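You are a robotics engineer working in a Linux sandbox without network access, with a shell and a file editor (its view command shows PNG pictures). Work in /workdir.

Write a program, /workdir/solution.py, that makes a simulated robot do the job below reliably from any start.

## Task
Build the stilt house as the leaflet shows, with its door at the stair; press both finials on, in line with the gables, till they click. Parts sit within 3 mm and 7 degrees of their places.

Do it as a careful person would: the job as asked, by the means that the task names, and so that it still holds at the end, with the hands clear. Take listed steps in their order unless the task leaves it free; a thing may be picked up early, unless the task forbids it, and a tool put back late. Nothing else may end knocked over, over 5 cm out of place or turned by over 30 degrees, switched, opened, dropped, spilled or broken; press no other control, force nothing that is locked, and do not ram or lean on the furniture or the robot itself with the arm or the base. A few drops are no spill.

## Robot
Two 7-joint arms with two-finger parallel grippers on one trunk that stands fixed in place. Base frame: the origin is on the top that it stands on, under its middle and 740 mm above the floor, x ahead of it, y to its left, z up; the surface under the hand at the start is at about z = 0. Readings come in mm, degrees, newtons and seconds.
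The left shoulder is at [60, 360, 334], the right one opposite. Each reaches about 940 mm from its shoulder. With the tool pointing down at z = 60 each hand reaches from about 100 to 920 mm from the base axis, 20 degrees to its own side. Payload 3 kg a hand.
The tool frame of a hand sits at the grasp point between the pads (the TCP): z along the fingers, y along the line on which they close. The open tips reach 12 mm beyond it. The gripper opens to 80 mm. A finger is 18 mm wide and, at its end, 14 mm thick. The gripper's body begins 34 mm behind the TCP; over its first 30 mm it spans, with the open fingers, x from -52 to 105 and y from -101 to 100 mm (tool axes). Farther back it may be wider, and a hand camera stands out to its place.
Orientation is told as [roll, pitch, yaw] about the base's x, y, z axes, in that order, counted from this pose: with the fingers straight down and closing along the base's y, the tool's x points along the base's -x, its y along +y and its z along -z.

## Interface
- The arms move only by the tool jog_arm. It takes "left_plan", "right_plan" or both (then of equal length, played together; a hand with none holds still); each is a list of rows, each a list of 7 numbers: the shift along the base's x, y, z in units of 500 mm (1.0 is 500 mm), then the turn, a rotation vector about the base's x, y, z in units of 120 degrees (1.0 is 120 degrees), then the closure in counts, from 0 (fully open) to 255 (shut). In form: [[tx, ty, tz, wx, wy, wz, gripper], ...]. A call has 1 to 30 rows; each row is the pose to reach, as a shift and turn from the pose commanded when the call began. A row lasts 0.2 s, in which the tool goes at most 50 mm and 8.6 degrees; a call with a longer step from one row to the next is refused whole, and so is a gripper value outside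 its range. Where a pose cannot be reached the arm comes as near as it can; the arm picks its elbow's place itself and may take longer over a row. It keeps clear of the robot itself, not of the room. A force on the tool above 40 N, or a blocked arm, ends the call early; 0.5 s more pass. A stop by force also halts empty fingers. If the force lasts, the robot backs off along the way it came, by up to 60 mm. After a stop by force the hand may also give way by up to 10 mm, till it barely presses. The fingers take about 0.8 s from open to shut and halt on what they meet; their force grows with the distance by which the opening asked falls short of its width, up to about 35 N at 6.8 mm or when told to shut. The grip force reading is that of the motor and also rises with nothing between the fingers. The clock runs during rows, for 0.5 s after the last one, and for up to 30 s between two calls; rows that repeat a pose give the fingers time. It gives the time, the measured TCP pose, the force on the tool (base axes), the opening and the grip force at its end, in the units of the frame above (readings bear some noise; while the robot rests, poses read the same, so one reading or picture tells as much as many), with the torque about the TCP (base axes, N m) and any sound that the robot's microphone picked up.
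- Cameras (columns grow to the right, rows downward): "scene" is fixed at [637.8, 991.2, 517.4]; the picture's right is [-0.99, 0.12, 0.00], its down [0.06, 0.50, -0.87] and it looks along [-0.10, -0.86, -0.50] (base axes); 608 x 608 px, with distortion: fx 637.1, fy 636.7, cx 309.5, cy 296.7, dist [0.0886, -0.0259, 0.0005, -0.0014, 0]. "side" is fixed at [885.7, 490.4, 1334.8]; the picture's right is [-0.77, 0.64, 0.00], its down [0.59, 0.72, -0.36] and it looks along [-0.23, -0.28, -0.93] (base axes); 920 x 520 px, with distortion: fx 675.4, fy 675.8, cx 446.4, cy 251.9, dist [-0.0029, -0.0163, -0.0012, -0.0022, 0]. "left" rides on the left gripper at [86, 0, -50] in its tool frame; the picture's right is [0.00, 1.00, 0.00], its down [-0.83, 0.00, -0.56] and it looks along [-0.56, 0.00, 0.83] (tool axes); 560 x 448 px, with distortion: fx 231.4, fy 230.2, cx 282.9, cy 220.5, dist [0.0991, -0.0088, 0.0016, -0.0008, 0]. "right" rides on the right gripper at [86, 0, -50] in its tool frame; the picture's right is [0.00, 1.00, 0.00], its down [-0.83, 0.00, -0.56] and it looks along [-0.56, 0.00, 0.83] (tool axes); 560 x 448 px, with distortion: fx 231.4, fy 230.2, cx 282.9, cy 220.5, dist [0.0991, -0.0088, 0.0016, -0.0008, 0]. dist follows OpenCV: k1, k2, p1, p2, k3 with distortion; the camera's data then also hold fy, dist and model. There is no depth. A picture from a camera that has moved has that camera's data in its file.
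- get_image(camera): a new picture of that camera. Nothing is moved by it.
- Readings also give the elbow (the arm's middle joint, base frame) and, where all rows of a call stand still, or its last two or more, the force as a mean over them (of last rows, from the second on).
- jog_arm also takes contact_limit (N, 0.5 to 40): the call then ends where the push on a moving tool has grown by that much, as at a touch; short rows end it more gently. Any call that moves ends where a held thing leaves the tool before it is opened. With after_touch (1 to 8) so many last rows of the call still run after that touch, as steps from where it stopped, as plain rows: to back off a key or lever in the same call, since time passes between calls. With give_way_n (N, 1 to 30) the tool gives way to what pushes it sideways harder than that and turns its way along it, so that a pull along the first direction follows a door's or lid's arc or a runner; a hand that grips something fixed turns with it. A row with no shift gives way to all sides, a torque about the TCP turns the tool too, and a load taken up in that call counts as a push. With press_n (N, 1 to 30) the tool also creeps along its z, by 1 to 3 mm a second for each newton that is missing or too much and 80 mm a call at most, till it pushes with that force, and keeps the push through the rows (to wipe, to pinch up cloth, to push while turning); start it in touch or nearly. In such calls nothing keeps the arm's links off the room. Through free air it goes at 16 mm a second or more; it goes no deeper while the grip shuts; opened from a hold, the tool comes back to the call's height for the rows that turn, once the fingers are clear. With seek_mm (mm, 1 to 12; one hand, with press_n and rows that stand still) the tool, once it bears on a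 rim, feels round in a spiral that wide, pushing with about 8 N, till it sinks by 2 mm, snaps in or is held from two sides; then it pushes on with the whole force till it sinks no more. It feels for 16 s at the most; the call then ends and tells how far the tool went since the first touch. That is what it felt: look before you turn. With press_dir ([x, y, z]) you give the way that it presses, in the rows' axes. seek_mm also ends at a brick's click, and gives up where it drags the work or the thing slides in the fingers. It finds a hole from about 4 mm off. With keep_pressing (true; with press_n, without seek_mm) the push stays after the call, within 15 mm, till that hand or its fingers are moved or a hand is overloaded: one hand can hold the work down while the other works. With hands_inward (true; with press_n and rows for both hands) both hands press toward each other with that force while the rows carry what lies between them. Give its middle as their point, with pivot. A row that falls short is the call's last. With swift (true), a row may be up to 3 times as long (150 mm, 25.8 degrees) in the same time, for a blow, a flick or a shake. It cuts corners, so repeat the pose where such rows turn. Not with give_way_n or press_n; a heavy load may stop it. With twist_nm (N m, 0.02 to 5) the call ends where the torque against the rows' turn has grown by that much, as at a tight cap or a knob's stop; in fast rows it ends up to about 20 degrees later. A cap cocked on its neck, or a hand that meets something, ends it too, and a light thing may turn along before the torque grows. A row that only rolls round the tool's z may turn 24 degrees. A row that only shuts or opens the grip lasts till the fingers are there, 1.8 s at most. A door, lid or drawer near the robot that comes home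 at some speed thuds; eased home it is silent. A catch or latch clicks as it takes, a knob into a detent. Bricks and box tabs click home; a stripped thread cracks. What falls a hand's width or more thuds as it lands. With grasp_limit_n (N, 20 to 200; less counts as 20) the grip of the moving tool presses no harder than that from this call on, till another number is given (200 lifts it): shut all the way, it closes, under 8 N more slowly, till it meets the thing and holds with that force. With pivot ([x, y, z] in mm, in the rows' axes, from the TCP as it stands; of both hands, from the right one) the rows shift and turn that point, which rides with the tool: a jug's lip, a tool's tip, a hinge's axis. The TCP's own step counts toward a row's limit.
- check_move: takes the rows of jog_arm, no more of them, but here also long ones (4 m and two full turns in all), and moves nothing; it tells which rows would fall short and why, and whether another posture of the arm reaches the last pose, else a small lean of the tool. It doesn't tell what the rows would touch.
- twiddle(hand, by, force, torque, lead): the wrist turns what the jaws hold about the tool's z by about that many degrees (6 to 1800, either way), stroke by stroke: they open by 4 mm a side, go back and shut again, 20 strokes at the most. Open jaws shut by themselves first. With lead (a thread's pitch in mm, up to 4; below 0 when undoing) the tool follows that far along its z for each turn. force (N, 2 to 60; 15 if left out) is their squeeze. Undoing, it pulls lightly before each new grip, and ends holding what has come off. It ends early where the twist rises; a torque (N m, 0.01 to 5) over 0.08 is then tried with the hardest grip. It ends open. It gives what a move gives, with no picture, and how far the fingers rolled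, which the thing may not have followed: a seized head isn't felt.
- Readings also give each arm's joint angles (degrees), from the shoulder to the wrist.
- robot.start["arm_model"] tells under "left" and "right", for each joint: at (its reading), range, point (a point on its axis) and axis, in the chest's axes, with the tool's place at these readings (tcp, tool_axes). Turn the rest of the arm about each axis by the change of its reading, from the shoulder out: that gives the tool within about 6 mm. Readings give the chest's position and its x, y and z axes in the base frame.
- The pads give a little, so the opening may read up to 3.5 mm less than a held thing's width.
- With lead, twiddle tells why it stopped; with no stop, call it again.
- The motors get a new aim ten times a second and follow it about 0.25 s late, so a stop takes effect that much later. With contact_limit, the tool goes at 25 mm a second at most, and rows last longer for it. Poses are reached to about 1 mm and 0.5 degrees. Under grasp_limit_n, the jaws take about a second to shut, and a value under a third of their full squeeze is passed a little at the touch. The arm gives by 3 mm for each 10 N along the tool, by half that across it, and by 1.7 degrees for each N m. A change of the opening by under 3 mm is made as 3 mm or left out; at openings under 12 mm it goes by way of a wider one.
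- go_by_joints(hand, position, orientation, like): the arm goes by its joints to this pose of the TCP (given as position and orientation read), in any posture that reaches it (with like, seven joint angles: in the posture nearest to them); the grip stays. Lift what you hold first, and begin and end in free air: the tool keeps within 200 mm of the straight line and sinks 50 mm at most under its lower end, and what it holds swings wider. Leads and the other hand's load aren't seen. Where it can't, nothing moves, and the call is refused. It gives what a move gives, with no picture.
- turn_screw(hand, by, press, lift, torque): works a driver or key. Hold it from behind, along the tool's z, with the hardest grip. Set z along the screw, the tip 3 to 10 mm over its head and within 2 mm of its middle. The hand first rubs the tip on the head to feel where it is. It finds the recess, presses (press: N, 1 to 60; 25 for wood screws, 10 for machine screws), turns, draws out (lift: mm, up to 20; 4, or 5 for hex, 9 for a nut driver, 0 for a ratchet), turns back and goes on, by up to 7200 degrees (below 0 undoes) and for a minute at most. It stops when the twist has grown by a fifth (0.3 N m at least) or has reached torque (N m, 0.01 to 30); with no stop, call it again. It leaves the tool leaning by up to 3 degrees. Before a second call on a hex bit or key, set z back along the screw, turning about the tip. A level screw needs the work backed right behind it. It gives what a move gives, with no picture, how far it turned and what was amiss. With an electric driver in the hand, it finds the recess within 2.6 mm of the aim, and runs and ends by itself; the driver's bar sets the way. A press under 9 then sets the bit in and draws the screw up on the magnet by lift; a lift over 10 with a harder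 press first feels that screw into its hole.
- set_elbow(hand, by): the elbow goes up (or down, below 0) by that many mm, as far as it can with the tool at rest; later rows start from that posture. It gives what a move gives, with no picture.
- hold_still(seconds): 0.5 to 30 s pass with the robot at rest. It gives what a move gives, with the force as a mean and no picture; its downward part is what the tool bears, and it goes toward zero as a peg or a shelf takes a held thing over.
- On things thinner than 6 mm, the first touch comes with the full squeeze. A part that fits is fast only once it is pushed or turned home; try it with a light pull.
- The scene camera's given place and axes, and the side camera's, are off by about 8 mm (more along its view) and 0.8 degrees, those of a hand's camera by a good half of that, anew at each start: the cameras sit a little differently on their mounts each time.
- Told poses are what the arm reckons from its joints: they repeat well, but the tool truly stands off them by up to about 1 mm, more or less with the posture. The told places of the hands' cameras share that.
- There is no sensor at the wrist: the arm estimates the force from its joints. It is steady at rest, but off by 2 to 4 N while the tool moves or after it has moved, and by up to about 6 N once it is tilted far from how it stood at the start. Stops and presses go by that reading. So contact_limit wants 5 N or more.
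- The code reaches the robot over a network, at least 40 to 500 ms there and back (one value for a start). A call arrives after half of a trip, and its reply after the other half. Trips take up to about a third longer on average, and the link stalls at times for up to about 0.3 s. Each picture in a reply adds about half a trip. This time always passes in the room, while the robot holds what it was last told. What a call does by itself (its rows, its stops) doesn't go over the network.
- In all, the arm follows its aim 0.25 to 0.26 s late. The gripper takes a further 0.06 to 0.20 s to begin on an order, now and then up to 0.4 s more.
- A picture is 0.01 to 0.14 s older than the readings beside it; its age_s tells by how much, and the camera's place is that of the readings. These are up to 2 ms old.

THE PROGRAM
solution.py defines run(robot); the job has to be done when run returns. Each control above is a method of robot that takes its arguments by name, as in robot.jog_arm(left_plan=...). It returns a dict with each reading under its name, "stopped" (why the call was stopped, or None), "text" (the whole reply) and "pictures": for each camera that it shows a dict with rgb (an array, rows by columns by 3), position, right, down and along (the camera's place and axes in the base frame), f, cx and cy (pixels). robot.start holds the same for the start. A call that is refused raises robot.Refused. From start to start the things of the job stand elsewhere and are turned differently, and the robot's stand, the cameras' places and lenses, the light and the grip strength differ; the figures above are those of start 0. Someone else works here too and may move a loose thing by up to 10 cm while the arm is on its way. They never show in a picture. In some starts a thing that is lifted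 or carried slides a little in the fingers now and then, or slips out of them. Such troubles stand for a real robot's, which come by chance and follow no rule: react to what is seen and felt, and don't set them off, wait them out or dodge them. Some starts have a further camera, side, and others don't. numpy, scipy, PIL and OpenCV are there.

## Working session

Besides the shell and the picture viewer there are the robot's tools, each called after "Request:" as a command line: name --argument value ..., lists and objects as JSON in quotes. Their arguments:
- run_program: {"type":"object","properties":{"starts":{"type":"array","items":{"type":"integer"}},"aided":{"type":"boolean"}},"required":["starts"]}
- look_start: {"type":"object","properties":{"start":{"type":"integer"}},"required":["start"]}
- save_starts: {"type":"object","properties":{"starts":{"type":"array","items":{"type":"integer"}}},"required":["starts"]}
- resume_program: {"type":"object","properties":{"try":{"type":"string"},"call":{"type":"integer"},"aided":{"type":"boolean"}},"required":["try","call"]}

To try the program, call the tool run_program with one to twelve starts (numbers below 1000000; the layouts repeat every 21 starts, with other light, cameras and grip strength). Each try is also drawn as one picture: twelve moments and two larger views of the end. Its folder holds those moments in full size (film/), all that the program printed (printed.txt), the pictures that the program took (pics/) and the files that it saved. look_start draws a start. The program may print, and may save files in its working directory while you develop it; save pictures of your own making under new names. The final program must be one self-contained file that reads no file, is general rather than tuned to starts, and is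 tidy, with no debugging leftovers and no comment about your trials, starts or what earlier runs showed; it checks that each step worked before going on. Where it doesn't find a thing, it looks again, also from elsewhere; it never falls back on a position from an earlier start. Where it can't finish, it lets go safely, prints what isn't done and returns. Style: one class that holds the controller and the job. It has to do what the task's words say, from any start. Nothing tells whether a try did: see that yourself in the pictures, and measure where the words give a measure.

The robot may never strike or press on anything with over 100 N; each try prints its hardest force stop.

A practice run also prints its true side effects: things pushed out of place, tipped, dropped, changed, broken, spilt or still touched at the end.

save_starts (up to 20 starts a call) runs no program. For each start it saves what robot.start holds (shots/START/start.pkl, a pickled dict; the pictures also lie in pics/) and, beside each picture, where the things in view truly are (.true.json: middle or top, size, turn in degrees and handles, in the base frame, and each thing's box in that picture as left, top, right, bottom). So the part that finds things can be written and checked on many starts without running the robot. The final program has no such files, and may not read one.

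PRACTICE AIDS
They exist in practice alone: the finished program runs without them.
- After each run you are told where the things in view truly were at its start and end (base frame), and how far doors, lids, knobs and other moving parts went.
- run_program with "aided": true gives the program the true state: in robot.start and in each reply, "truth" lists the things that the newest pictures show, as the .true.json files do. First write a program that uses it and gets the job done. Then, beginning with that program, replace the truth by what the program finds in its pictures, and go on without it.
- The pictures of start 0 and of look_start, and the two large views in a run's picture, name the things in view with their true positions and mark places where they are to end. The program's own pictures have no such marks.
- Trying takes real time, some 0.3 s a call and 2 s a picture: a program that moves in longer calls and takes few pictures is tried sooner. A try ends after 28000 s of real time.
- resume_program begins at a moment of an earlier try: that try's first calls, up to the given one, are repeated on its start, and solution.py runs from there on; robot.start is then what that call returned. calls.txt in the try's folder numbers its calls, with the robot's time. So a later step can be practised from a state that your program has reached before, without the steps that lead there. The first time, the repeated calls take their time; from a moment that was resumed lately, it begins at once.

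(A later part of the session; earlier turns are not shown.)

View /workdir/v/a.png

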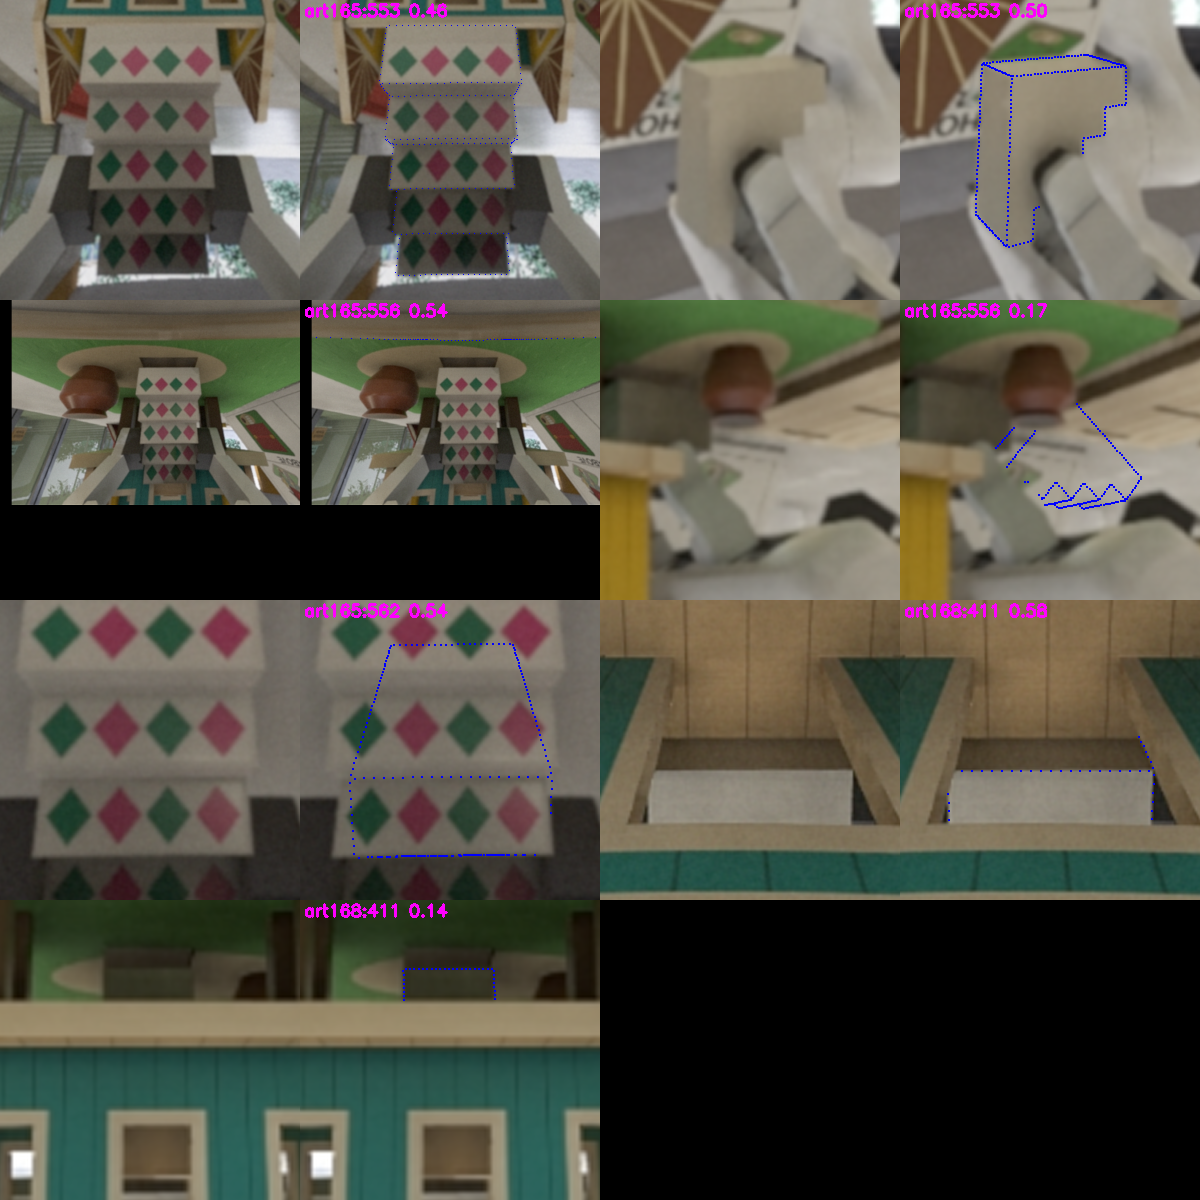

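```bash
cd /workdir/dev; cat loadset.py lb.py; cat ../src/p6_search.py | sed -n 1,120p
```

```text
"""collects all in-hand measurements of recorded tries"""
from rp import *
out=[]
for run in sorted(glob.glob('/workdir/runs/0*')):
    if int(run.split('/')[-1][:3])<int(sys.argv[1]) or not glob.glob(run+'/replay.pkl'): continue
    run,R,SN=records(run); seen=set()
    for k,sn in enumerate(SN):
        st=sn[2]
        if sn[1]=='pre search_about' and st['call'] not in seen and any(isinstance(a['load'],int) and a['load']==st['subjects'][0] for a in st['arms'].values()):
            seen.add(st['call']); last=[s for s in SN[k:k+120] if s[2]['call']==st['call']][-1]
            pics={d['call']:R[d['call']] for d in st['views']}
            out.append(dict(run=run.split('/')[-1],call=st['call'],sn=sn,pics=pics,kind=st['things'][st['subjects'][0]]['kind'],final=last[2]['things'][st['subjects'][0]]['pose']))
    print(run[-12:],len(out),end='; ')
pickle.dump(out,open('/tmp/loadset.pkl','wb'))
"""bench for in-hand measuring"""
import sys; sys.path.insert(0,'/workdir/dev')
from rp import *
L=pickle.load(open('/tmp/loadset.pkl','rb'))
def load(e):
    b,V,T=snap({0:(0,0,START0),**e['pics']},e['sn'])
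    for v in V: v.play=0.15 if v is V[0] else 1.0
    return b,V,T[0]
def get(run,call): return [e for e in L if e['run'].endswith(run) and e['call']==call][0]
BAD={('021_start66',343)}|{('020_start11',c) for c in(300,303,308,340,343)}|{('020_start18',c) for c in(292,297,303,309,430,435,441)}|{('020_start19',220),('020_start19',223),('020_start10',377)}
def trial(a):
    i,mode=a; e=L[i]; b,V,t=load(e); arm=b.holder(t); rng=np.random.default_rng(i); b.random=rng; true=e['final']; t.pose=true
    size=0
    if mode:
        size=rng.uniform(2,min(32,0.5*t.shape.radius)); an=rng.uniform(0,6.28); turn=rng.normal()*(6 if mode==1 else 15)
        t.pose=arm.tool@b.pose((size*np.cos(an),0,size*np.sin(an)),(0,turn,0))@inv(arm.tool)@true
    ms=[]; sa=b.search_about
    b.search_about=lambda *a,**k:(ms.append(sa(*a,**k)),ms[-1])[1]
    t0=time.process_time()
    try: b.measure_load(arm,V); err=norm(b.carry(t.pose,t.shape.corners)-b.carry(true,t.shape.corners),axis=1).max()
    except RuntimeError: err=-1
    if t.kind=='jar': err=norm((t.pose-true)[:3,3])
    return e['run'][-7:],e['call'],t.kind,len(V),size,max(ms),err,time.process_time()-t0
if __name__=='__main__':
    from multiprocessing import Pool
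    step=int(sys.argv[1]); idx=[i for i,e in enumerate(L) if (e['run'],e['call']) not in BAD][::step]
    for mode in map(int,sys.argv[2:]):
        with Pool(2) as p: res=p.map(trial,[(i,mode) for i in idx],4)
        print('mode',mode,'n',len(res),'wrong',sum(r[6]>2.5 for r in res),'cpu %.2f'%np.mean([r[7] for r in res]))
        for k in sorted({r[2] for r in res}):
            ok=[r[5] for r in res if r[2]==k and 0<=r[6]<=2.5]; bad=[r for r in res if r[2]==k and not 0<=r[6]<=2.5]
            print(' ',k,len(ok),np.percentile(ok,(0,10,50)).round(2) if ok else '','|',*[f'{r[0][-2:]}:{r[1]} s{r[4]:.0f} m{r[5]:.2f} e{r[6]:.0f};' for r in bad][:8],len(bad))
    # ------------------------------------------------------------------ finding things

    def balance_white(self, view):
        """Takes the colour that the table has in a camera as its white."""
        grid = np.mgrid[250:700:12, -400:650:12, 0:1].reshape(3, -1).T.astype(float)
        pixels = self.project(view, self.carry(inv(self.camera(view)), grid))
        x, y = pixels[self.in_picture(view, pixels)].astype(int).T
        colours = view.image[y, x] + 1
        view.arm.white = np.median(colours / colours[:, 1:2], axis=0).astype(np.float32)

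    def maps(self, view):
        """Where a picture has each colour, and edges in eight directions; coarse and fine."""
        if view.maps is None:
            if view.arm.white is None:
                self.balance_white(view)
            hue, saturation, value = cv2.split(
                cv2.cvtColor(view.image / view.arm.white, cv2.COLOR_RGB2HSV))
            hue, brightness = (hue + 60) % 360 - 60, value / np.percentile(value, 80)
            tints = [(low <= hue) & (hue <= high) & (pale <= saturation) & (saturation <= deep)
                     & (brightness <= most) for low, high, pale, deep, most in self.TINTS.values()]
            green_light = uniform_filter(np.float32(tints[self.COLOURS.index("green")]), 71) > 0.08
            tints[self.COLOURS.index("grey")] |= green_light & (saturation < 0.24)
            smooth = cv2.GaussianBlur(view.image, (0, 0), 0.7) * 150 / np.median(value)
            down, right = np.gradient(smooth, axis=(0, 1))
            slopes = np.array([norm(right * np.sin(angle) - down * np.cos(angle), axis=2)
                               for angle in np.arange(8, dtype=np.float32) * np.pi / 8])
            edges = np.clip((slopes - 0.7 * np.roll(slopes, 4, axis=0) - 2) / 7, 0, 1)
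            view.tints, view.relief = np.array(tints), edges.max(axis=0) > 0.5
            tints = np.array(tints, np.float32)
            view.maps = [(np.uint8(255 * uniform_filter(tints, (1, size, size)).clip(0, 1)),
                          np.uint8(255 * uniform_filter(maximum_filter(edges, (1, size - 2, size - 2)),
                                                        (1, size, size)).clip(0, 1)))
                         for size in (7, 3)]
        return view.maps

    def rays(self, view, pixels):
        """The directions of pixels in the base frame, one unit deep."""
        flat = (pixels - view.centre) / view.focus
        flat = cv2.undistortPoints(flat[:, None], np.eye(3), view.lens)[:, 0]
        return np.column_stack([flat, np.ones(len(flat))]) @ self.camera(view)[:3, :3].T

    def depths(self, view, things):
        """A coarse map of the depth at which the robot or a known thing is seen."""
        height, width = view.image.shape[:2]
        grid = np.mgrid[:height:self.DEPTH_GRID, :width:self.DEPTH_GRID] + self.DEPTH_GRID / 2
        ends = self.camera(view)[:3, 3] + 2000 * self.rays(view, grid.reshape(2, -1).T[:, ::-1])
        return 2000 * self.sight(view, ends, things).reshape(grid.shape[1:])

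    def guesses(self, shape, rests, view, count):
        """Poses that bring some spot of a shape onto some unexplained pixel of its colour."""
        self.maps(view)
        colour = self.COLOURS.index(shape.colour)
        alike = [thing for thing in self.things if shape.colour == "grey"
                 or colour in thing.shape.colours or thing.kind in ("leaflet", "roof", "gable")]
        free = ~maximum_filter(np.isfinite(self.depths(view, alike)), 3)
        cue = view.tints[colour] & (view.relief if shape.colour == "grey" else True)
        y, x = np.nonzero(cue)
        pixels = np.column_stack([x, y])[free[y // self.DEPTH_GRID, x // self.DEPTH_GRID]]
        if len(pixels) < 5:
            return np.zeros((0, 4, 4))
        rays = self.rays(view, self.random.choice(pixels, count).astype(float))
        poses = self.pose(turn=np.outer(self.random.uniform(0, 360, count), (0, 0, 1)))
        poses = poses @ self.random.choice(rests, count)
        spots = self.random.choice(shape.skin[shape.colours == colour, :3], count)
        spots = np.einsum("nij,nj->ni", poses[:, :3, :3], spots) + poses[:, :3, 3]
        origin = self.camera(view)[:3, 3]
        lengths = (spots[:, 2] - origin[2]) / rays[:, 2]
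        poses[:, :3, 3] += origin + rays * lengths[:, None] - spots
        return poses[lengths > 0]

    def sample(self, view, depths, seen, points):
        """Pixel columns and rows of a shape's points at many poses, and which of them are in sight."""
        points = (seen[:, :3, :3] @ points.T + seen[:, :3, 3:]).transpose(0, 2, 1)
        pixels = self.project(view, points)
        inside = self.in_picture(view, pixels)
        x, y = (np.round(pixels[..., k] * inside).astype(int) for k in (0, 1))
        inside &= depths[y // self.DEPTH_GRID, x // self.DEPTH_GRID] > points[..., 2] - 4
        return x, y, inside, points

    def scores(self, shape, poses, views, depths, level):
        """How well the colours and the edges of the pictures suit a shape at each of many poses."""
        skin, colours = np.float32(shape.skin[:60 + 60 * level]), shape.colours[:60 + 60 * level]
        edges = np.float32(shape.edges[:100 + 250 * level])
        groups = (colours[:, None] == np.unique(colours)).astype(float)
        tint, tinted, edge, edged = 0, 0, 0, 0
        for view, depth in zip(views, depths):
            tint_map, edge_map = self.maps(view)[level]
            seen = np.float32(inv(self.camera(view)) @ poses)
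            origins = inv(seen)[:, :3, 3]
            x, y, inside, _ = self.sample(view, depth, seen, skin[:, :3])
            inside &= self.facing(skin[:, :3], skin[:, 3:], origins) > 0.2
            tint += (tint_map[colours, y, x] * inside) @ groups / 255
            tinted += inside @ groups
            x, y, inside, points = self.sample(view, depth, seen, edges[:, :3])
            inside &= self.shown(edges, origins)
            along = seen[:, :3, :3] @ edges[:, 3:6].T
            right, down = (along[:, k] * points[..., 2] - along[:, 2] * points[..., k] for k in (0, 1))
            direction = np.round(np.arctan2(down, right) * 8 / np.pi).astype(int)
            edge += (edge_map[direction % 8, y, x] * inside).sum(axis=1) / 255
            edged += inside.sum(axis=1)
        return (tint / (tinted + 2)).mean(axis=1) ** (1 / (1 + level)) * edge / (edged + 0.08 * len(edges))

    def alike(self, shape, pose, poses):
        """Which of the poses are about the same as the first."""
        shifts = norm((poses - pose)[:, :3] @ np.append(shape.middle, 1), axis=1)
        return (shifts < 4 + 0.08 * shape.radius) & (norm((poses - pose)[:, :3, :3], axis=(1, 2)) < 0.7)

    def best_poses(self, shape, poses, scores, count):
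        """So many poses with the best scores, no two of them alike."""
        best, scores = [], scores.copy()
        while len(best) < count and scores.max() > 0:
            best.append(poses[scores.argmax()])
            scores[self.alike(shape, best[-1], poses)] = 0
        return np.array(best).reshape(-1, 4, 4)

    def narrow_down(self, shape, poses, views, things, spread, brood=40):
        """The few best of many poses, after trying others about them within a shrinking spread."""
        depths = [self.depths(view, things) for view in views]
        for level, count, scale in ((0, 30, 1), (0, 20, 0.6), (0, 12, 0.35), (1, 8, 0.17), (1, 4, 0)):
            if len(poses):
```

```bash
cd /workdir; python - <<'EOF'
import glob,re,collections,numpy as np
H=collections.defaultdict(list); S=collections.defaultdict(list)
for f in sorted(glob.glob('runs/03[2357]_*/log.txt')):
    kind=None; last=None; rub=0
    for l in open(f):
        m=re.match(r'== (\D+) \d',l)
        if m: kind=m[1]; last=None
        m=re.match(r' lower (\S+)',l)
        if m: last=float(m[1]); rub=0
        m=re.match(r'  rub \S+ \S+ -> (\S+)',l)
        if m: last=float(m[1]); rub=1
        if 'put down' in l: last=None
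        m=re.search(r'seat m(\S+) \[(.*?)\] \[(.*?)\]',l)
        if m and last is not None:
            H[kind].append((last,rub,f[5:17].strip('/'))); d=np.array(m[2].split(),float); t=np.array(m[3].split(),float); S[kind].append((round(d[2],1),round(np.hypot(*t[:2]),1),f[5:17].strip('/'))); last=None
for k,v in H.items():
    print(k,len(v),'rubbed',sum(x[1] for x in v),'med',np.median([x[0] for x in v]),'top',[(a,b,c[-3:]) for a,b,c in sorted(v)[-5:]]); print('    z',[(float(a),c[-3:]) for a,b,c in sorted(S[k])[-4:]],'tilt',[(float(b),c[-3:]) for a,b,c in sorted(S[k],key=lambda x:x[1])[-4:]])
EOF
```

```text
stilt 187 rubbed 55 med 0.3 top [(0.9, 0, '145'), (0.9, 0, '166'), (0.9, 1, '150'), (1.0, 0, '141'), (4.0, 1, '144')]
    z [(0.9, '168'), (0.9, '144'), (1.0, '156'), (1.1, '129')] tilt [(0.5, '165'), (0.5, '166'), (0.5, '171'), (0.6, '166')]
floor 46 rubbed 0 med 0.2 top [(0.4, 0, '146'), (0.4, 0, '164'), (0.5, 0, '168'), (0.7, 0, '129'), (0.7, 0, '153')]
    z [(0.3, '170'), (0.4, '154'), (0.4, '133'), (0.4, '141')] tilt [(0.2, '133'), (0.2, '141'), (0.2, '142'), (0.2, '145')]
window wall 45 rubbed 2 med 0.0 top [(0.3, 1, '158'), (0.4, 0, '140'), (0.4, 0, '141'), (0.4, 0, '153'), (0.5, 0, '165')]
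    z [(0.5, '130'), (0.6, '136'), (0.6, '165'), (0.7, '133')] tilt [(0.3, '132'), (0.4, '147'), (0.6, '164'), (0.7, '130')]
door wall 46 rubbed 4 med 0.1 top [(0.4, 0, '150'), (0.4, 0, '153'), (0.5, 0, '139'), (0.5, 0, '143'), (0.6, 1, '128')]
    z [(0.6, '147'), (0.6, '162'), (0.6, '146'), (0.9, '139')] tilt [(0.3, '166'), (0.4, '150'), (0.5, '165'), (0.6, '141')]
gable 92 rubbed 13 med 0.2 top [(0.7, 0, '157'), (0.7, 0, '169'), (0.7, 1, '162'), (0.8, 0, '138'), (0.8, 0, '163')]
    z [(0.6, '139'), (0.7, '146'), (0.8, '143'), (0.9, '139')] tilt [(0.7, '155'), (0.7, '163'), (0.9, '141'), (0.9, '157')]
jar 43 rubbed 6 med 0.2 top [(0.7, 0, '127'), (0.8, 0, '140'), (0.9, 0, '130'), (1.0, 0, '142'), (1.1, 0, '162')]
    z [(0.6, '127'), (0.6, '161'), (0.7, '137'), (0.8, '141')] tilt [(1.0, '127'), (1.0, '150'), (1.7, '141'), (1.8, '161')]
stair 41 rubbed 14 med 0.2 top [(0.7, 0, '139'), (0.7, 0, '166'), (1.2, 0, '140'), (1.2, 1, '137'), (1.7, 1, '168')]
    z [(0.9, '141'), (0.9, '144'), (1.2, '140'), (1.7, '168')] tilt [(0.8, '173'), (1.0, '127'), (1.2, '163'), (3.1, '168')]
roof 41 rubbed 0 med 0.3 top [(0.5, 0, '131'), (0.5, 0, '139'), (0.5, 0, '166'), (0.6, 0, '170'), (0.7, 0, '147')]
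    z [(0.3, '143'), (0.3, '171'), (0.5, '156'), (0.5, '167')] tilt [(0.2, '142'), (0.2, '160'), (0.2, '161'), (0.2, '162')]
finial 79 rubbed 0 med -0.7 top [(-0.2, 0, '168'), (-0.2, 0, '169'), (-0.1, 0, '134'), (0.1, 0, '129'), (0.2, 0, '162')]
    z [(2.3, '171'), (2.3, '168'), (2.4, '146'), (2.4, '156')] tilt [(1.8, '147'), (1.9, '136'), (2.3, '131'), (2.6, '150')]
```

```bash
cd /workdir/dev; export OMP_NUM_THREADS=1 OPENBLAS_NUM_THREADS=1; sed -n 120,225p ../src/p6_search.py; ./build.sh dev ""; timeout 400 python loadset.py 35 | tail -c 100; ls -la /tmp/loadset.pkl; free -g | head -2
```

```text
            if len(poses):
                scores = np.concatenate([self.scores(shape, part, views, depths, level)
                                         for part in np.array_split(poses, len(poses) // 500 + 1)])
                poses = self.best_poses(shape, poses, scores, count)
            if len(poses) and scale:
                middles = np.repeat(poses @ self.pose(shape.middle), brood, axis=0)
                poses = np.vstack([poses, self.scattered(middles, spread * scale) @ self.pose(-shape.middle)])
        return poses

    def scattered(self, poses, spread):
        changes = self.random.normal(size=(len(poses), 6)) @ spread.T
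        return self.moved(poses, changes[:, :3], changes[:, 3:])

    def merit(self, thing, views):
        """How well a thing's edges and colours show where it is taken to be, from 0 to 1."""
        others = [thing] + self.without(self.things, [thing])
        shape, hits, total, matches, counts = thing.shape, 0, 10, 0, 0
        skin, colours = shape.skin[:200], shape.colours[:200]
        groups = (colours[:, None] == np.unique(colours)).astype(float)
        for view in views:
            _, pixels, normals, weights = self.visible_edges(view, thing, others)
            if len(pixels) < 5:
                continue
            gaps, strengths = self.nearest_edge(view, pixels, normals, 2)
            hits += weights @ (np.clip((strengths - 3) / 6, 0, 1) * np.exp(-(gaps / 0.9) ** 2))
            total += weights.sum()
            points = self.carry(thing.pose, skin[:, :3])
            pixels = self.project(view, self.carry(inv(self.camera(view)), points))
            origin = (inv(thing.pose) @ self.camera(view))[:3, 3]
            inside = self.in_picture(view, pixels) & (self.sight(view, points, others) > 1)
            inside &= self.facing(skin[:, :3], skin[:, 3:], origin) > 0.3
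            x, y = np.round(pixels * inside[:, None]).astype(int).T
            self.maps(view)
            matches += (view.tints[colours, y, x] & inside) @ groups
            counts += inside @ groups
        return hits / total * np.sqrt(np.mean((matches + 0.5) / (counts + 1)))

    def on_level(self, shift, turn):
        """The spread of a thing that lies on a level top."""
        return self.spread((shift, shift, 0.4), (0.1, 0.1, turn))

    @staticmethod
    def on_table(places):
        """Which places lie in the space before the robot that the hands can work in."""
        return (places[:, 0] > 80) & (places[:, 0] < 900) & (abs(places[:, 1] - 150) < 620)

    def may_lie(self, thing):
        """Whether a thing would rest on something without reaching into anything."""
        others, skin, lowest = self.without(self.things, [thing]), thing.shape.skin[:200], self.lowest(thing)
        inner = self.carry(thing.pose, skin[:, :3] - 2 * skin[:, 3:])
        if lowest < -4 or any(self.within(each, inner).mean() > 0.22 for each in others):
            return False
        return lowest < 17 or any(self.within(each, self.points(thing) - (0, 0, 6)).any() for each in others)

    def may_hold(self, thing):
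        """Whether a part, if a hand has it, lies between the pads and does not reach into the hand."""
        if not (arm := self.holder(thing)):
            return True
        boxes = self.hand_boxes(arm.width)
        return (self.box_gap(boxes[:2], arm.tool, [thing]) < 3
                and self.box_gap(boxes[4:] + ((3,), (-3,)), arm.tool, [thing]) > 0)

    def find(self, kind, views, rests, near=None, level=True):
        """The best thing of a kind that the views show and that is not known yet, with its merit.

        It lies in one of the rests, exactly so if level; near is a place and a distance from it.
        """
        shape, best, best_merit = self.shapes[kind], None, 0
        poses = np.vstack([self.guesses(shape, rests, view, 2500 if level else 7000) for view in views])
        places = poses[:, :3] @ np.append(shape.middle, 1)
        close = not near or norm(places[:, :2] - near[0][:2], axis=1) < near[1]
        poses = poses[self.on_table(places) & close]
        turn = min(20, 500 / shape.radius)
        spread = self.spread((7, 7, 0), (0, 0, turn)) if level else self.spread(6, 1.3 * turn)
        for pose in self.narrow_down(shape, poses, views, self.things, spread, 40 if level else 120):
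            thing = self.make_thing(kind, pose)
            self.fit(views, [([thing], self.on_level(3, 6) if level else self.spread(3, 6))], (3, 2, 2, 1.5))
            merit = self.merit(thing, views) if self.may_lie(thing) else 0
            if merit > best_merit:
                best, best_merit = thing, merit
        return best, best_merit

    def shrunk(self, view, thing):
        """A fixed copy of a view with fewer pixels, if a thing is so near that it shows very large."""
        scale = min(1, norm(self.camera(view)[:3, 3] - self.middle(thing)) / 170)
        image = cv2.resize(view.image, None, fx=scale, fy=scale, interpolation=cv2.INTER_AREA)
        return self.changed(view, image=image, maps=view.maps if scale == 1 else None, play=0,
                            focus=view.focus * scale, centre=(view.centre + 0.5) * scale - 0.5)

    def search_about(self, thing, views, pivot, spread, slack, count=900):
        """Moves a thing to where the views show it best, and tells its merit there.

        It is sought within a spread about a pivot's pose, and then fitted within the slack.
        """
        start, tried, views = thing.pose, [], [self.shrunk(view, thing) for view in views]
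        poses = self.scattered(np.repeat(pivot[None], count, axis=0), spread) @ inv(pivot) @ start
        others = self.without(self.things, [thing])
        found = self.narrow_down(thing.shape, poses, views, others, spread * 9 / np.sqrt(count))
        for bonus, pose in zip((1.2, 1, 1, 1), (start, *found)):
            thing.pose = pose
            self.fit([self.changed(view) for view in views], [([thing], slack)])
            merit = self.merit(thing, views) if self.may_hold(thing) else 0
            tried.append((bonus * merit, merit, thing.pose))
        _, merit, thing.pose = max(tried, key=lambda each: each[0])
        return merit

t168 551; 037_start169 586; 037_start170 620; 037_start171 654; 037_start172 654; 037_start173 688; -rw-r--r-- 1 agent agent 482311509 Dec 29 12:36 /tmp/loadset.pkl
               total        used        free      shared  buff/cache   available
Mem:               3           0           1           0           2           3
```

```bash
cd /workdir/dev; export OMP_NUM_THREADS=1 OPENBLAS_NUM_THREADS=1; sed -i "s/^BAD={('021_start66',343)}/BAD={('037_start165',556),('037_start165',562),('021_start66',343)}/" lb.py; grep -n "def travelled" -A5 ../src/*.py | cut -c1-150; timeout 560 python lb.py 3 0 2 2>&1 | cut -c1-220
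```

```text
../src/p5_views.py:123:    def travelled(self, thing, start):
../src/p5_views.py-124-        """How far any corner of a thing is from where it was at an earlier pose."""
../src/p5_views.py-125-        return norm(self.corners(thing) - self.carry(start, thing.shape.corners), axis=1).max()
../src/p5_views.py-126-
../src/p5_views.py-127-    def lowest(self, thing):
../src/p5_views.py-128-        return self.corners(thing)[:, 2].min()
mode 0 n 229 wrong 0 cpu 0.62
  door wall 12 [0.49 0.54 0.69] | 0
  finial 32 [0.57 0.63 0.7 ] | 0
  floor 16 [0.7  0.73 0.77] | 0
  gable 36 [0.47 0.55 0.74] | 0
  jar 19 [0.31 0.45 0.51] | 0
  roof 13 [0.72 0.73 0.78] | 0
  stair 19 [0.48 0.56 0.72] | 0
  stilt 63 [0.56 0.65 0.72] | 0
  window wall 19 [0.43 0.49 0.69] | 0
mode 2 n 229 wrong 16 cpu 1.35
  door wall 12 [0.51 0.51 0.65] | 0
  finial 30 [0.57 0.63 0.71] | 63:462 s5 m0.67 e7; 64:491 s9 m0.44 e15; 2
  floor 16 [0.7  0.72 0.77] | 0
  gable 35 [0.47 0.57 0.71] | 53:249 s7 m0.48 e12; 1
  jar 11 [0.47 0.49 0.52] | 53:284 s9 m0.43 e21; 54:266 s4 m0.27 e11; 56:259 s7 m0.42 e12; 60:283 s2 m0.31 e14; 62:331 s4 m0.43 e6; 69:385 s9 m0.39 e9; 70:378 s10 m0.44 e13; 71:399 s9 m0.41 e21; 8
  roof 13 [0.66 0.72 0.78] | 0
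  stair 16 [0.55 0.62 0.75] | 57:317 s9 m0.51 e36; 58:305 s13 m0.59 e31; 62:432 s14 m0.48 e54; 3
  stilt 63 [0.54 0.63 0.72] | 0
  window wall 17 [0.46 0.54 0.69] | 51:204 s17 m0.43 e18; 73:238 s16 m0.43 e31; 2
```

```bash
cd /workdir/dev; export OMP_NUM_THREADS=1 OPENBLAS_NUM_THREADS=1; python - <<'EOF'
from ed import *
method('p91','search_load','''
    def search_load(self, arm, views, slack):
        """Seeks a held part in the plane of the pads, more widely if it has slid. Tells its merit.

        The farther a pose lies from the former one, the better it has to show.
        """
        load, former, found = arm.load, arm.load.pose, []
        for shift, turn, count in ((4, 5, 1200), (12, 5, 5000), (16, 20, 6000), (4, 5, 1200)):
            start, slide = load.pose, self.spread((shift, 0.3, shift), (0.5, turn, 0.5), arm.tool)
            merit = self.search_about(load, views, arm.tool, slide, slack, count)
            found.append((merit - 0.004 * self.travelled(load, former), merit, load.pose))
            if merit > 0.6 and self.travelled(load, start) < 2:
                break
        _, merit, load.pose = max(found, key=lambda each: each[0])
        return merit
''')
sub('p91','''            if 0.35 * seat.entry <= height < seat.entry + 3:''','''            if 1.3 < height < seat.entry + 3:''')
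sub('p92','''                part = self.without(self.candidates(seat), used)[0]''','''                part = self.without(self.of_kind(seat.kind), used)[0]''')
EOF
./build.sh dev ""; timeout 560 python lb.py 3 0 2 2>&1 | cut -c1-220; python - <<'EOF'
import sys; sys.argv=['x']
from lb import *
for run,call in (('165',556),('165',553),('163',None)):
  for e in [e for e in L if e['run'].endswith(run) and e['call']==call]:
    for seed in range(4):
        b,V,t=load(e); b.random=np.random.default_rng(seed); print(run,call,b.measure_load(b.holder(t),V),end=' ')
    print()
EOF
```

```text
mode 0 n 229 wrong 0 cpu 0.67
  door wall 12 [0.49 0.54 0.69] | 0
  finial 32 [0.57 0.63 0.7 ] | 0
  floor 16 [0.7  0.73 0.77] | 0
  gable 36 [0.47 0.55 0.74] | 0
  jar 19 [0.31 0.45 0.51] | 0
  roof 13 [0.72 0.73 0.78] | 0
  stair 19 [0.48 0.56 0.72] | 0
  stilt 63 [0.56 0.65 0.72] | 0
  window wall 19 [0.43 0.49 0.69] | 0
mode 2 n 229 wrong 18 cpu 1.38
  door wall 12 [0.51 0.51 0.65] | 0
  finial 30 [0.57 0.63 0.71] | 63:462 s5 m0.67 e7; 64:491 s9 m0.44 e15; 2
  floor 16 [0.7  0.72 0.77] | 0
  gable 34 [0.53 0.62 0.72] | 53:223 s17 m0.47 e4; 53:249 s7 m0.48 e13; 2
  jar 11 [0.47 0.49 0.52] | 53:284 s9 m0.43 e21; 54:266 s4 m0.27 e11; 56:259 s7 m0.42 e12; 60:283 s2 m0.31 e14; 62:331 s4 m0.43 e6; 69:385 s9 m0.39 e9; 70:378 s10 m0.44 e13; 71:399 s9 m0.41 e21; 8
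  roof 13 [0.66 0.72 0.78] | 0
  stair 16 [0.55 0.62 0.75] | 57:317 s9 m0.51 e36; 58:305 s13 m0.59 e31; 62:432 s14 m0.48 e54; 3
  stilt 62 [0.54 0.63 0.72] | 57:76 s18 m0.69 e3; 1
  window wall 17 [0.46 0.54 0.69] | 51:204 s17 m0.43 e18; 73:238 s16 m0.43 e31; 2
165 556 (np.True_, np.float64(0.40046903366072845)) 165 556 (np.True_, np.float64(0.40046903366072845)) 165 556 (np.True_, np.float64(0.40046903366072845)) 165 556 (np.True_, np.float64(0.40046903366072845)) 
165 553 (np.True_, np.float64(0.6944777311653902)) 165 553 (np.True_, np.float64(0.6944777311653902)) 165 553 (np.True_, np.float64(0.6944777311653902)) 165 553 (np.True_, np.float64(0.6944777311653902)) 
```

```bash
cd /workdir; python - <<'EOF'
import glob,re
for f in sorted(glob.glob('runs/0[23][2-9]_*/log.txt')):
    kind=None; o=[]
    for l in open(f):
        m=re.match(r'== (\D+) \d',l)
        if m: kind=m[1]
        m=re.search(r'\[(\d+)\] load m(\S+) s(\d+) \[(.*?)\] \[(.*?)\]',l)
        if m and int(m[3])>=5 and f[5:8]>='027': o.append(f"{kind}@{m[1]} m{m[2][:4]} s{m[3]} t{float(m[5].split()[1]):.0f}")
    if o: print(f[5:17],'; '.join(o))
EOF
awk '/== finial 12/{p=1} p' runs/037_start163/log.txt | cut -c1-170 | sed -n 8,32p; grep -B14 -A3 "does not go in" runs/037_start171/log.txt | cut -c1-170
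```

```text
027_start106 stilt@89 m0.66 s17 t-1; stilt@112 m0.64 s12 t-1
027_start115 window wall@165 m0.63 s38 t12; stair@333 m0.60 s5 t3
027_start117 stilt@114 m0.67 s6 t2
027_start118 gable@236 m0.63 s12 t0
029_start21/ floor@459 m0.75 s12 t-0
029_start26/ finial@411 m0.59 s5 t3
029_start27/ stilt@120 m0.77 s5 t-5
029_start30/ stilt@145 m0.49 s22 t15; stilt@165 m0.46 s26 t-16; door wall@388 m0.60 s6 t-1; gable@528 m0.76 s12 t1; gable@540 m0.75 s15 t-10; gable@770 m0.49 s15 t7; gable@783 m0.56 s15 t-9
029_start31/ gable@485 m0.77 s9 t-5
029_start32/ stilt@72 m0.66 s5 t3
032_start127 stilt@137 m0.66 s20 t-5
032_start137 stilt@121 m0.63 s8 t1; stair@360 m0.74 s6 t4
033_start139 door wall@304 m0.77 s5 t-0
033_start140 stilt@138 m0.64 s5 t-4
033_start141 stilt@120 m0.73 s7 t-7
033_start142 stilt@195 m0.44 s5 t-3
033_start147 stilt@47 m0.64 s7 t5; gable@355 m0.73 s5 t-0
035_start155 stilt@99 m0.62 s5 t-2
035_start157 stilt@76 m0.68 s6 t-3
037_start165 stair@556 m0.45 s71 t41; stair@562 m0.61 s82 t2
037_start167 finial@402 m0.71 s7 t4
037_start171 stilt@147 m0.67 s5 t-4
 [417] seat m0.67 [0.2 0.8 1.7] [ 0.1 -0.2 59.8]
== finial 12 @call 417 t=729
 plan left c2 w4 lean 0/0 open 24/20
  roof slip [-0.6 -0.1  0. ]
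 [421] seat m0.72 [0.4 0.6 1.2] [ 0.4  0.1 58.5]
   [426] jog_arm stopped=None heard: snap
 press 8 F [-0.1  0.8  7.5] [ 1.5 -1.  -1.8] 4.0 True z 215.7
  roof slip [ 2.   0.3 -0. ]
 [430] seat m0.73 [0.1 0.1 0.2] [ 0.1 -0.1 -0.4]
== finial 13 @call 430 t=747
 plan left c43 w16 lean 20/20 open 36/32
 [434] confirm m0.79 [ 0.3 -0.4 -0.1] [-0.  -0.  -0.1]
   [438] jog_arm stopped=stopped in row 6 (left hand): the held thing left the tool; the commanded pose is now the measured one
 [439] MISS finial by lose m0.79 at [304.4 370.5  38.2] held
Trying again: the finial has left the fingers.
  [450] best place finial m0.68 views 3 [305.1 371.4   7.8] [-0.75, -0.67, 0.01]
  [453] best place finial m0.68 views 3 [305.1 371.4   7.8] [-0.75, -0.66, 0.01]
  check
== finial 13 @call 453 t=791
 plan left c182 w19.3 lean 21/21 open 35/35
 [457] confirm m0.74 [ 0.4 -1.1 -0.1] [ 0.  -0.  -0.4]
 [462] load m0.63/0.51 s2 [-1.5 -1.6  0. ] [ 0.3  0.3 -1.1] base None vis [96]
 [467] load m0.60/0.51 s1 [ 1.1  0.2 -0.7] [ 0.2 -0.5 -0.3] base None vis [96]
Trying again: the finial has slid too far in the fingers.
== finial 13 @call 467 t=851
 [349] load m0.73/0.78 s1 [-0.4  0.  -0.4] [-0.1 -0.1  0.1] base [ 0.1 -0.1 -0.1] [-0.  -0.  -0.1] vis [112, 166]
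   [351] jog_arm stopped=stopped in row 8 (left hand): the force on the tool changed by as much as was asked; the commanded pose now lies on the row's line, as far along 
 lower 7.3 F [-0.6  1.   2.7] off [ 1.  -0.5  7.3]
   [353] jog_arm stopped=stopped in row 5 (left hand): the force on the tool changed by as much as was asked; the commanded pose now lies on the row's line, as far along 
  rub 2 7.3 -> 7.1
   [355] jog_arm stopped=stopped in row 6 (left hand): the force on the tool changed by as much as was asked; the commanded pose now lies on the row's line, as far along 
  rub 3.2 7.1 -> 7.4
 [358] load m0.73/0.78 s1 [-0.1  0.1  0.3] [ 0.  -0.2 -0.1] base [-0.1  0.1  0. ] [ 0.  0. -0.] vis [112, 166]
   [360] jog_arm stopped=stopped in row 8 (left hand): the force on the tool changed by as much as was asked; the commanded pose now lies on the row's line, as far along 
 lower 7.2 F [-2.6  1.5  1.8] off [1.1 0.7 7.2]
   [362] jog_arm stopped=stopped in row 5 (left hand): the force on the tool changed by as much as was asked; the commanded pose now lies on the row's line, as far along 
  rub 2 7.2 -> 7.4
   [364] jog_arm stopped=stopped in row 5 (left hand): the force on the tool changed by as much as was asked; the commanded pose now lies on the row's line, as far along 
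  rub 3.2 7.4 -> 7.1
Trying again: the gable does not go in.
== gable 8 @call 365 t=697
 [369] load m0.53/0.60 s2 [-0.8 -0.5 -1.3] [0.4 0.4 0.3] base [-0.1  0.1 -0. ] [ 0.   0.1 -0. ] vis [149, 256]
 [372] load m0.69/0.78 s2 [-2.2  0.6  0.6] [-0.4 -0.3 -0.1] base [ 0.1 -0.1  0.1] [ 0. -0. -0.] vis [147, 174]
```

```bash
cd /workdir; awk '/== gable 7/{p=1} /== jar/{p=0} p' runs/037_start171/log.txt | grep -v stopped | cut -c1-150; awk '/== finial 13 @call 467/{p=1} p' runs/037_start163/log.txt | grep -v stopped| cut -c1-170 | head -24; python dev/sn.py 037_start171:349 037_start171:372
```

```text
== gable 7 @call 294 t=554
 plan left c11 w5 lean 0/0 open 25/21
 [298] confirm m0.54 [ 0.   0.8 -0.1] [-0.   0.  -0.2]
 [306] load m0.77/0.75 s1 [-0.1  0.3  0.3] [ 0.2 -0.1  0. ] base [-0.2 -0.3  0. ] [-0.  -0.   0.1] vis [147, 285]
 [309] load m0.74/0.78 s1 [-0.2  0.4  0.1] [-0.1  0.1 -0.4] base [-0.   0.  -0.1] [-0.  -0.  -0.1] vis [146, 262]
 lower 0.1 F [-1.3 -0.4  1.4] off [0.5 0.1 0.1]
 [315] seat m0.81 [-0.1  0.1  0.4] [-0.   0.1 -0.3]
== gable 8 @call 315 t=588
 plan left c11 w5 lean 0/0 open 25/21
 [319] confirm m0.50 [ 0.1  0.8 -0.1] [-0.   0.  -0.4]
 [328] load m0.72/0.75 s3 [3.2 0.2 0.6] [ 0.5  0.  -0.7] base [ 0.  -0.1  0. ] [-0.   0.  -0.1] vis [149, 249]
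 [331] load m0.76/0.76 s2 [0.9 0.5 1. ] [-0.4  0.2 -0.1] base [ 0.  -0.  -0.1] [-0.  -0.1 -0. ] vis [112, 176]
 lower 7.0 F [-2.5  0.8  2.3] off [ 1.1 -0.1  7. ]
  rub 2 7.0 -> 7.0
  rub 3.2 7.0 -> 6.9
 [340] load m0.78/0.78 s1 [-0.8 -0.1  0. ] [-0.  -0.3  0.1] base [-0.  0. -0.] [ 0.  0. -0.] vis [112, 167]
 lower 7.2 F [-2.   1.   2.4] off [ 0.7 -0.1  7.2]
  rub 2 7.2 -> 7.0
  rub 3.2 7.0 -> 7.2
 [349] load m0.73/0.78 s1 [-0.4  0.  -0.4] [-0.1 -0.1  0.1] base [ 0.1 -0.1 -0.1] [-0.  -0.  -0.1] vis [112, 166]
 lower 7.3 F [-0.6  1.   2.7] off [ 1.  -0.5  7.3]
  rub 2 7.3 -> 7.1
  rub 3.2 7.1 -> 7.4
 [358] load m0.73/0.78 s1 [-0.1  0.1  0.3] [ 0.  -0.2 -0.1] base [-0.1  0.1  0. ] [ 0.  0. -0.] vis [112, 166]
 lower 7.2 F [-2.6  1.5  1.8] off [1.1 0.7 7.2]
  rub 2 7.2 -> 7.4
  rub 3.2 7.4 -> 7.1
Trying again: the gable does not go in.
== gable 8 @call 365 t=697
 [369] load m0.53/0.60 s2 [-0.8 -0.5 -1.3] [0.4 0.4 0.3] base [-0.1  0.1 -0. ] [ 0.   0.1 -0. ] vis [149, 256]
 [372] load m0.69/0.78 s2 [-2.2  0.6  0.6] [-0.4 -0.3 -0.1] base [ 0.1 -0.1  0.1] [ 0. -0. -0.] vis [147, 174]
 lower 8.2 F [-2.   1.   3.2] off [1.1 0.2 8.2]
  rub 2 8.2 -> 8.0
  rub 3.2 8.0 -> -0.0
 [382] seat m0.71 [-0.   0.8  0.1] [-0.3 -0.1 -0.7]
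== finial 13 @call 467 t=851
 [471] load m0.60/0.51 s1 [-0.3 -0.1  0.1] [ 0.2 -0.3 -0.3] base None vis [96]
Trying again: the finial has slid too far in the fingers.
== finial 13 @call 471 t=860
 [475] MISS finial by lose m0.51 at [540.5 420.3 108. ] held
Trying again: the finial has left the fingers.
  [482] best place finial m0.72 views 3 [543.4 427.3   8.6] [0.98, -0.2, -0.01]
  [487] best place finial m0.75 views 5 [543.4 426.8   8.2] [0.98, -0.18, 0.0]
  check
== finial 13 @call 487 t=905
 plan left c91 w16 lean 40/50 open 36/32
 [493] confirm m0.81 [0.2 0.4 0.1] [-0.  -0.   0.1]
 [503] load m0.76/0.74 s1 [ 0.5  0.2 -0.4] [ 0.4  0.5 -0.2] base [-0.1  0.1 -0. ] [-0.1  0.  -0.1] vis [162, 85]
 [506] load m0.76/0.76 s0 [-0.2  0.   0.3] [ 0. -0. -0.] base [-0.  0. -0.] [-0.  -0.1 -0. ] vis [162, 85]
 lower -0.9 F [-0.3 -2.  -0.5] off [ 0.5  0.4 -1. ]
  roof slip [ 1.7  0.3 -0. ]
 [512] seat m0.67 [0.2 0.1 1.9] [ -0.1   0.5 -80.3]
== finial 13 @call 512 t=943
 plan left c5 w4 lean 0/0 open 24/20
  roof slip [ 1.6  0.3 -0. ]
 [519] seat m0.73 [-0.3 -0.   0.9] [  0.3  -0.2 -80. ]
 press 8 F [0.2 1.3 9.6] [ 0.2 -0.8 -0.6] 3.6 False z 216.3
 press 12 F [ 0.8 -0.1 11.7] [-1.1  0.9 -0.2] 3.6 False z 215.7
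 press 16 F [-0.4  0.8 17.2] [ 0.8 -0.9 -1.2] 3.6 True z 215.5
```

View /workdir/v/a.png

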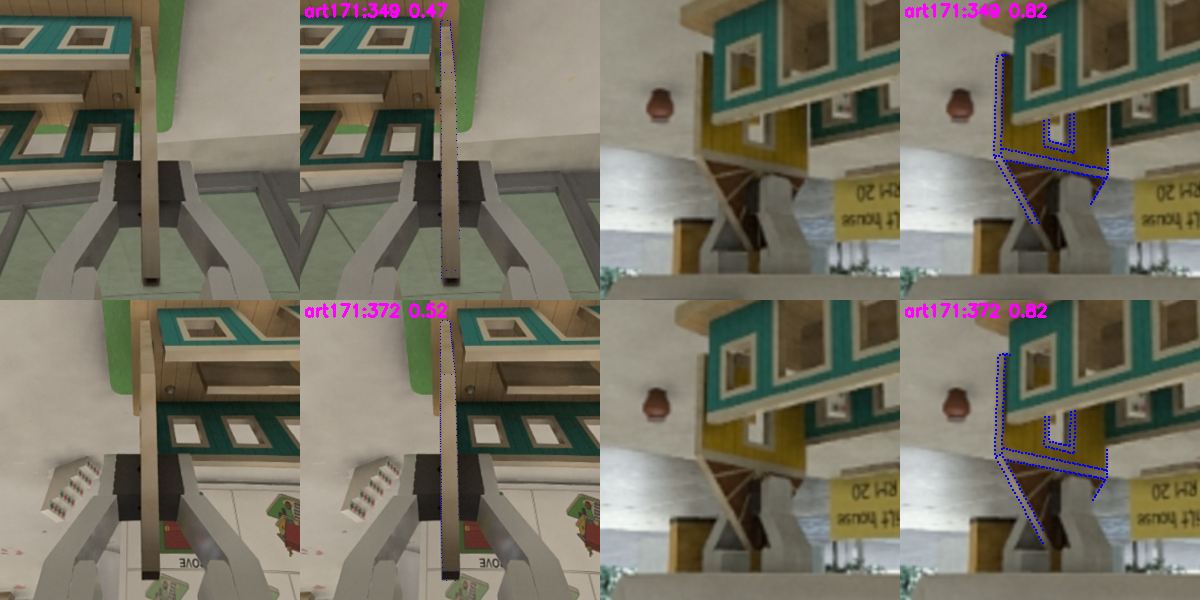

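```bash
cd /workdir/dev; python - <<'EOF'
from ed import *
sub('p0_','''    NUDGES = (0, 0, 1.5, -1.5)  # how far aside of its aim, along the pads, a part is set in at each try
''','''    NUDGES = (0, 0, 2, -2, 4, -4)  # how far aside of its aim, along the pads, a part is set in at each try
''')
sub('p91','''        arm, thing = plan.arm, plan.arm.load
        self.travel(arm, plan.place.top)
        if not arm.askew:
            self.measure_load(arm, [self.look(arm)])
        access = self.way_in(thing, self.raised(plan.pose, 3))
''','''        arm, thing, access = plan.arm, plan.arm.load, plan.place
        self.travel(arm, access.top)
        if not arm.askew and self.measure_load(arm, [self.look(arm)])[1] > 3:
            access = self.way_in(thing, self.raised(plan.pose, 3))
''')
sub('p91','''                arm.load, arm.grasp, arm.askew = thing, inv(arm.tool) @ thing.pose, grasp.rough
''','''                arm.load, arm.askew = thing, grasp.rough
                arm.grasp = arm.first_grasp = inv(arm.tool) @ thing.pose
''')
sub('p3_','''vain=[], view=None, closure=0, load=None, grasp=None, width=0, askew=False)''','''vain=[], view=None, closure=0,
                      load=None, grasp=None, first_grasp=None, width=0, askew=False)''')
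method('p92','set_down','''
    def set_down(self, arm):
        """Frees a hand. Its part is laid down as it was laid out if that can be done, or else as it hangs.

        If the way it seems to hang allows for neither, that is not trusted any more.
        """
        thing = arm.load
        if plan := self.plan_aside(thing, self.first_rests(thing.kind)[0]):
            self.put_down(plan)
            return
        for height in (0, 10, 25):
            if plan := self.plan_aside(thing, self.TOOL_DOWN @ arm.grasp, height=height):
                self.put_down(plan)
                self.lose(thing, "had to be laid down as it hung")
        arm.grasp, arm.askew = arm.first_grasp, True
        raise RuntimeError(f"there is no room for the {thing.kind}")
''')
sub('p91','''            if not self.jog(arm, stroke, press_n=5, press_dir=[0, 0, -1]):''','''            if not self.jog(arm, stroke, press_n=5, press_dir=[0, 0, -1], contact_limit=18):''')
EOF
cd ..; ls runs/037_start169/cp_27*; dev/build.sh dev "RESUME='037_start169/cp_274'\nMAIN=go_on\nSTEPS=1"; python dev/calls.py 037_start169 278 283 | cut -c1-170
```

```text
runs/037_start169/cp_274.pkl
278 jog_ r 1  t534 [429.4 -51.9  82.9] [14. 20. 33.] F [-0.7 -1.1 -1.5] w0.0 g32  
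279 jog_ r 12 {'contact_limit': 6} t538 [418.6 -52.   31.2] [13. 20. 32.] F [-0.9 -2.2 -0.2] w0.0 g32 stopped in row 12 (right hand): the force on the tool changed by as 
280 jog_ r 19 {'press_n': 5, 'press_dir': [0, 0, -1]} t542 [454.4 -72.3  34.7] [13. 20. 32.] F [-4.5 -1.   6.9] w0.0 g32  
281 jog_ r 19 {'press_n': 5, 'press_dir': [0, 0, -1]} t546 [472.2 -83.7  36.1] [14. 21. 33.] F [-0.5 -1.3  2.2] w0.0 g0 stopped in row 18 (right hand): the force on the t
282 jog_ r 7  t548 [483.7 -83.6  82.4] [14. 21. 33.] F [ 0.  -0.3 -1.4] w0.0 g0  
283 jog_ r 3  t550 [483.8 -83.9 169.9] [14. 21. 33.] F [-1.  -1.7 -0.5] w0.0 g0  
```

Request:
resume_program --try "037_start169" --call 274

```text
start 169: the program ran to its end; ended at 802 s after 127 calls; force stops 0; side effects: none; picture: runs/038_start169/film.png
truly, at the start (base frame, mm): garden board middle [519.0, 75.0, 9.0], turned -91.0 degrees; stilt middle [592.0, -245.0, 42.0], turned 90.0 degrees; stilt middle [544.0, -245.0, 42.0], turned 90.0 degrees; stilt middle [496.0, -245.0, 42.0], turned 90.0 degrees; stilt middle [448.0, -245.0, 42.0], turned 90.0 degrees; house floor middle [644.0, 275.0, 18.0], turned -1.0 degrees; window wall middle [558.0, -110.0, 37.0], turned 90.0 degrees; door wall middle [613.0, -110.0, 37.0], turned 90.0 degrees; gable middle [503.0, -110.0, 58.0], turned 90.0 degrees; gable middle [448.0, -110.0, 58.0], turned 90.0 degrees; tiled stair middle [446.0, 569.0, 29.0], turned 52.0 degrees; model jar middle [324.0, 386.0, 17.0], turned -50.0 degrees; house roof middle [464.0, 355.0, 45.0], turned 79.0 degrees; crossed finial middle [638.0, 508.0, 8.0], turned 103.0 degrees; crossed finial middle [324.0, 461.0, 8.0], turned -37.0 degrees; leaflet middle [236.0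, -10.0, 133.0], turned 104.0 degrees
truly, at the end (base frame, mm): garden board middle [521.0, 76.0, 9.0], turned -91.0 degrees; stilt middle [566.0, 119.0, 42.0], turned -90.0 degrees; stilt middle [565.0, 31.0, 42.0], turned -91.0 degrees; stilt middle [524.0, 119.0, 42.0], turned -91.0 degrees; stilt middle [523.0, 32.0, 42.0], turned 89.0 degrees; house floor middle [545.0, 75.0, 84.0], turned -91.0 degrees; window wall middle [580.0, 75.0, 95.0], turned 89.0 degrees; door wall middle [509.0, 76.0, 95.0], turned 89.0 degrees; gable middle [546.0, 134.0, 116.0], turned 179.0 degrees; gable middle [544.0, 15.0, 116.0], turned -1.0 degrees; tiled stair middle [446.0, 569.0, 29.0], turned 52.0 degrees; model jar middle [324.0, 386.0, 17.0], turned -50.0 degrees; house roof middle [464.0, 355.0, 45.0], turned 79.0 degrees; crossed finial middle [638.0, 508.0, 8.0], turned 103.0 degrees; crossed finial middle [324.0, 461.0, 8.0], turned -37.0 degrees; leaflet middle [236.0, -10.0, 133.0], turned 104.0 degrees
Trying again: the gable had to be drawn out.
Trying again: the gable had to be drawn out.
Trying again: the gable had to be drawn out.
Trying again: the gable had to be drawn out.
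END clock 801 cpu 59 real 319 calls 127
MISHAPS [('gable', 4)] OPEN ['jar', 'stair', 'roof', 'finial', 'finial']
```

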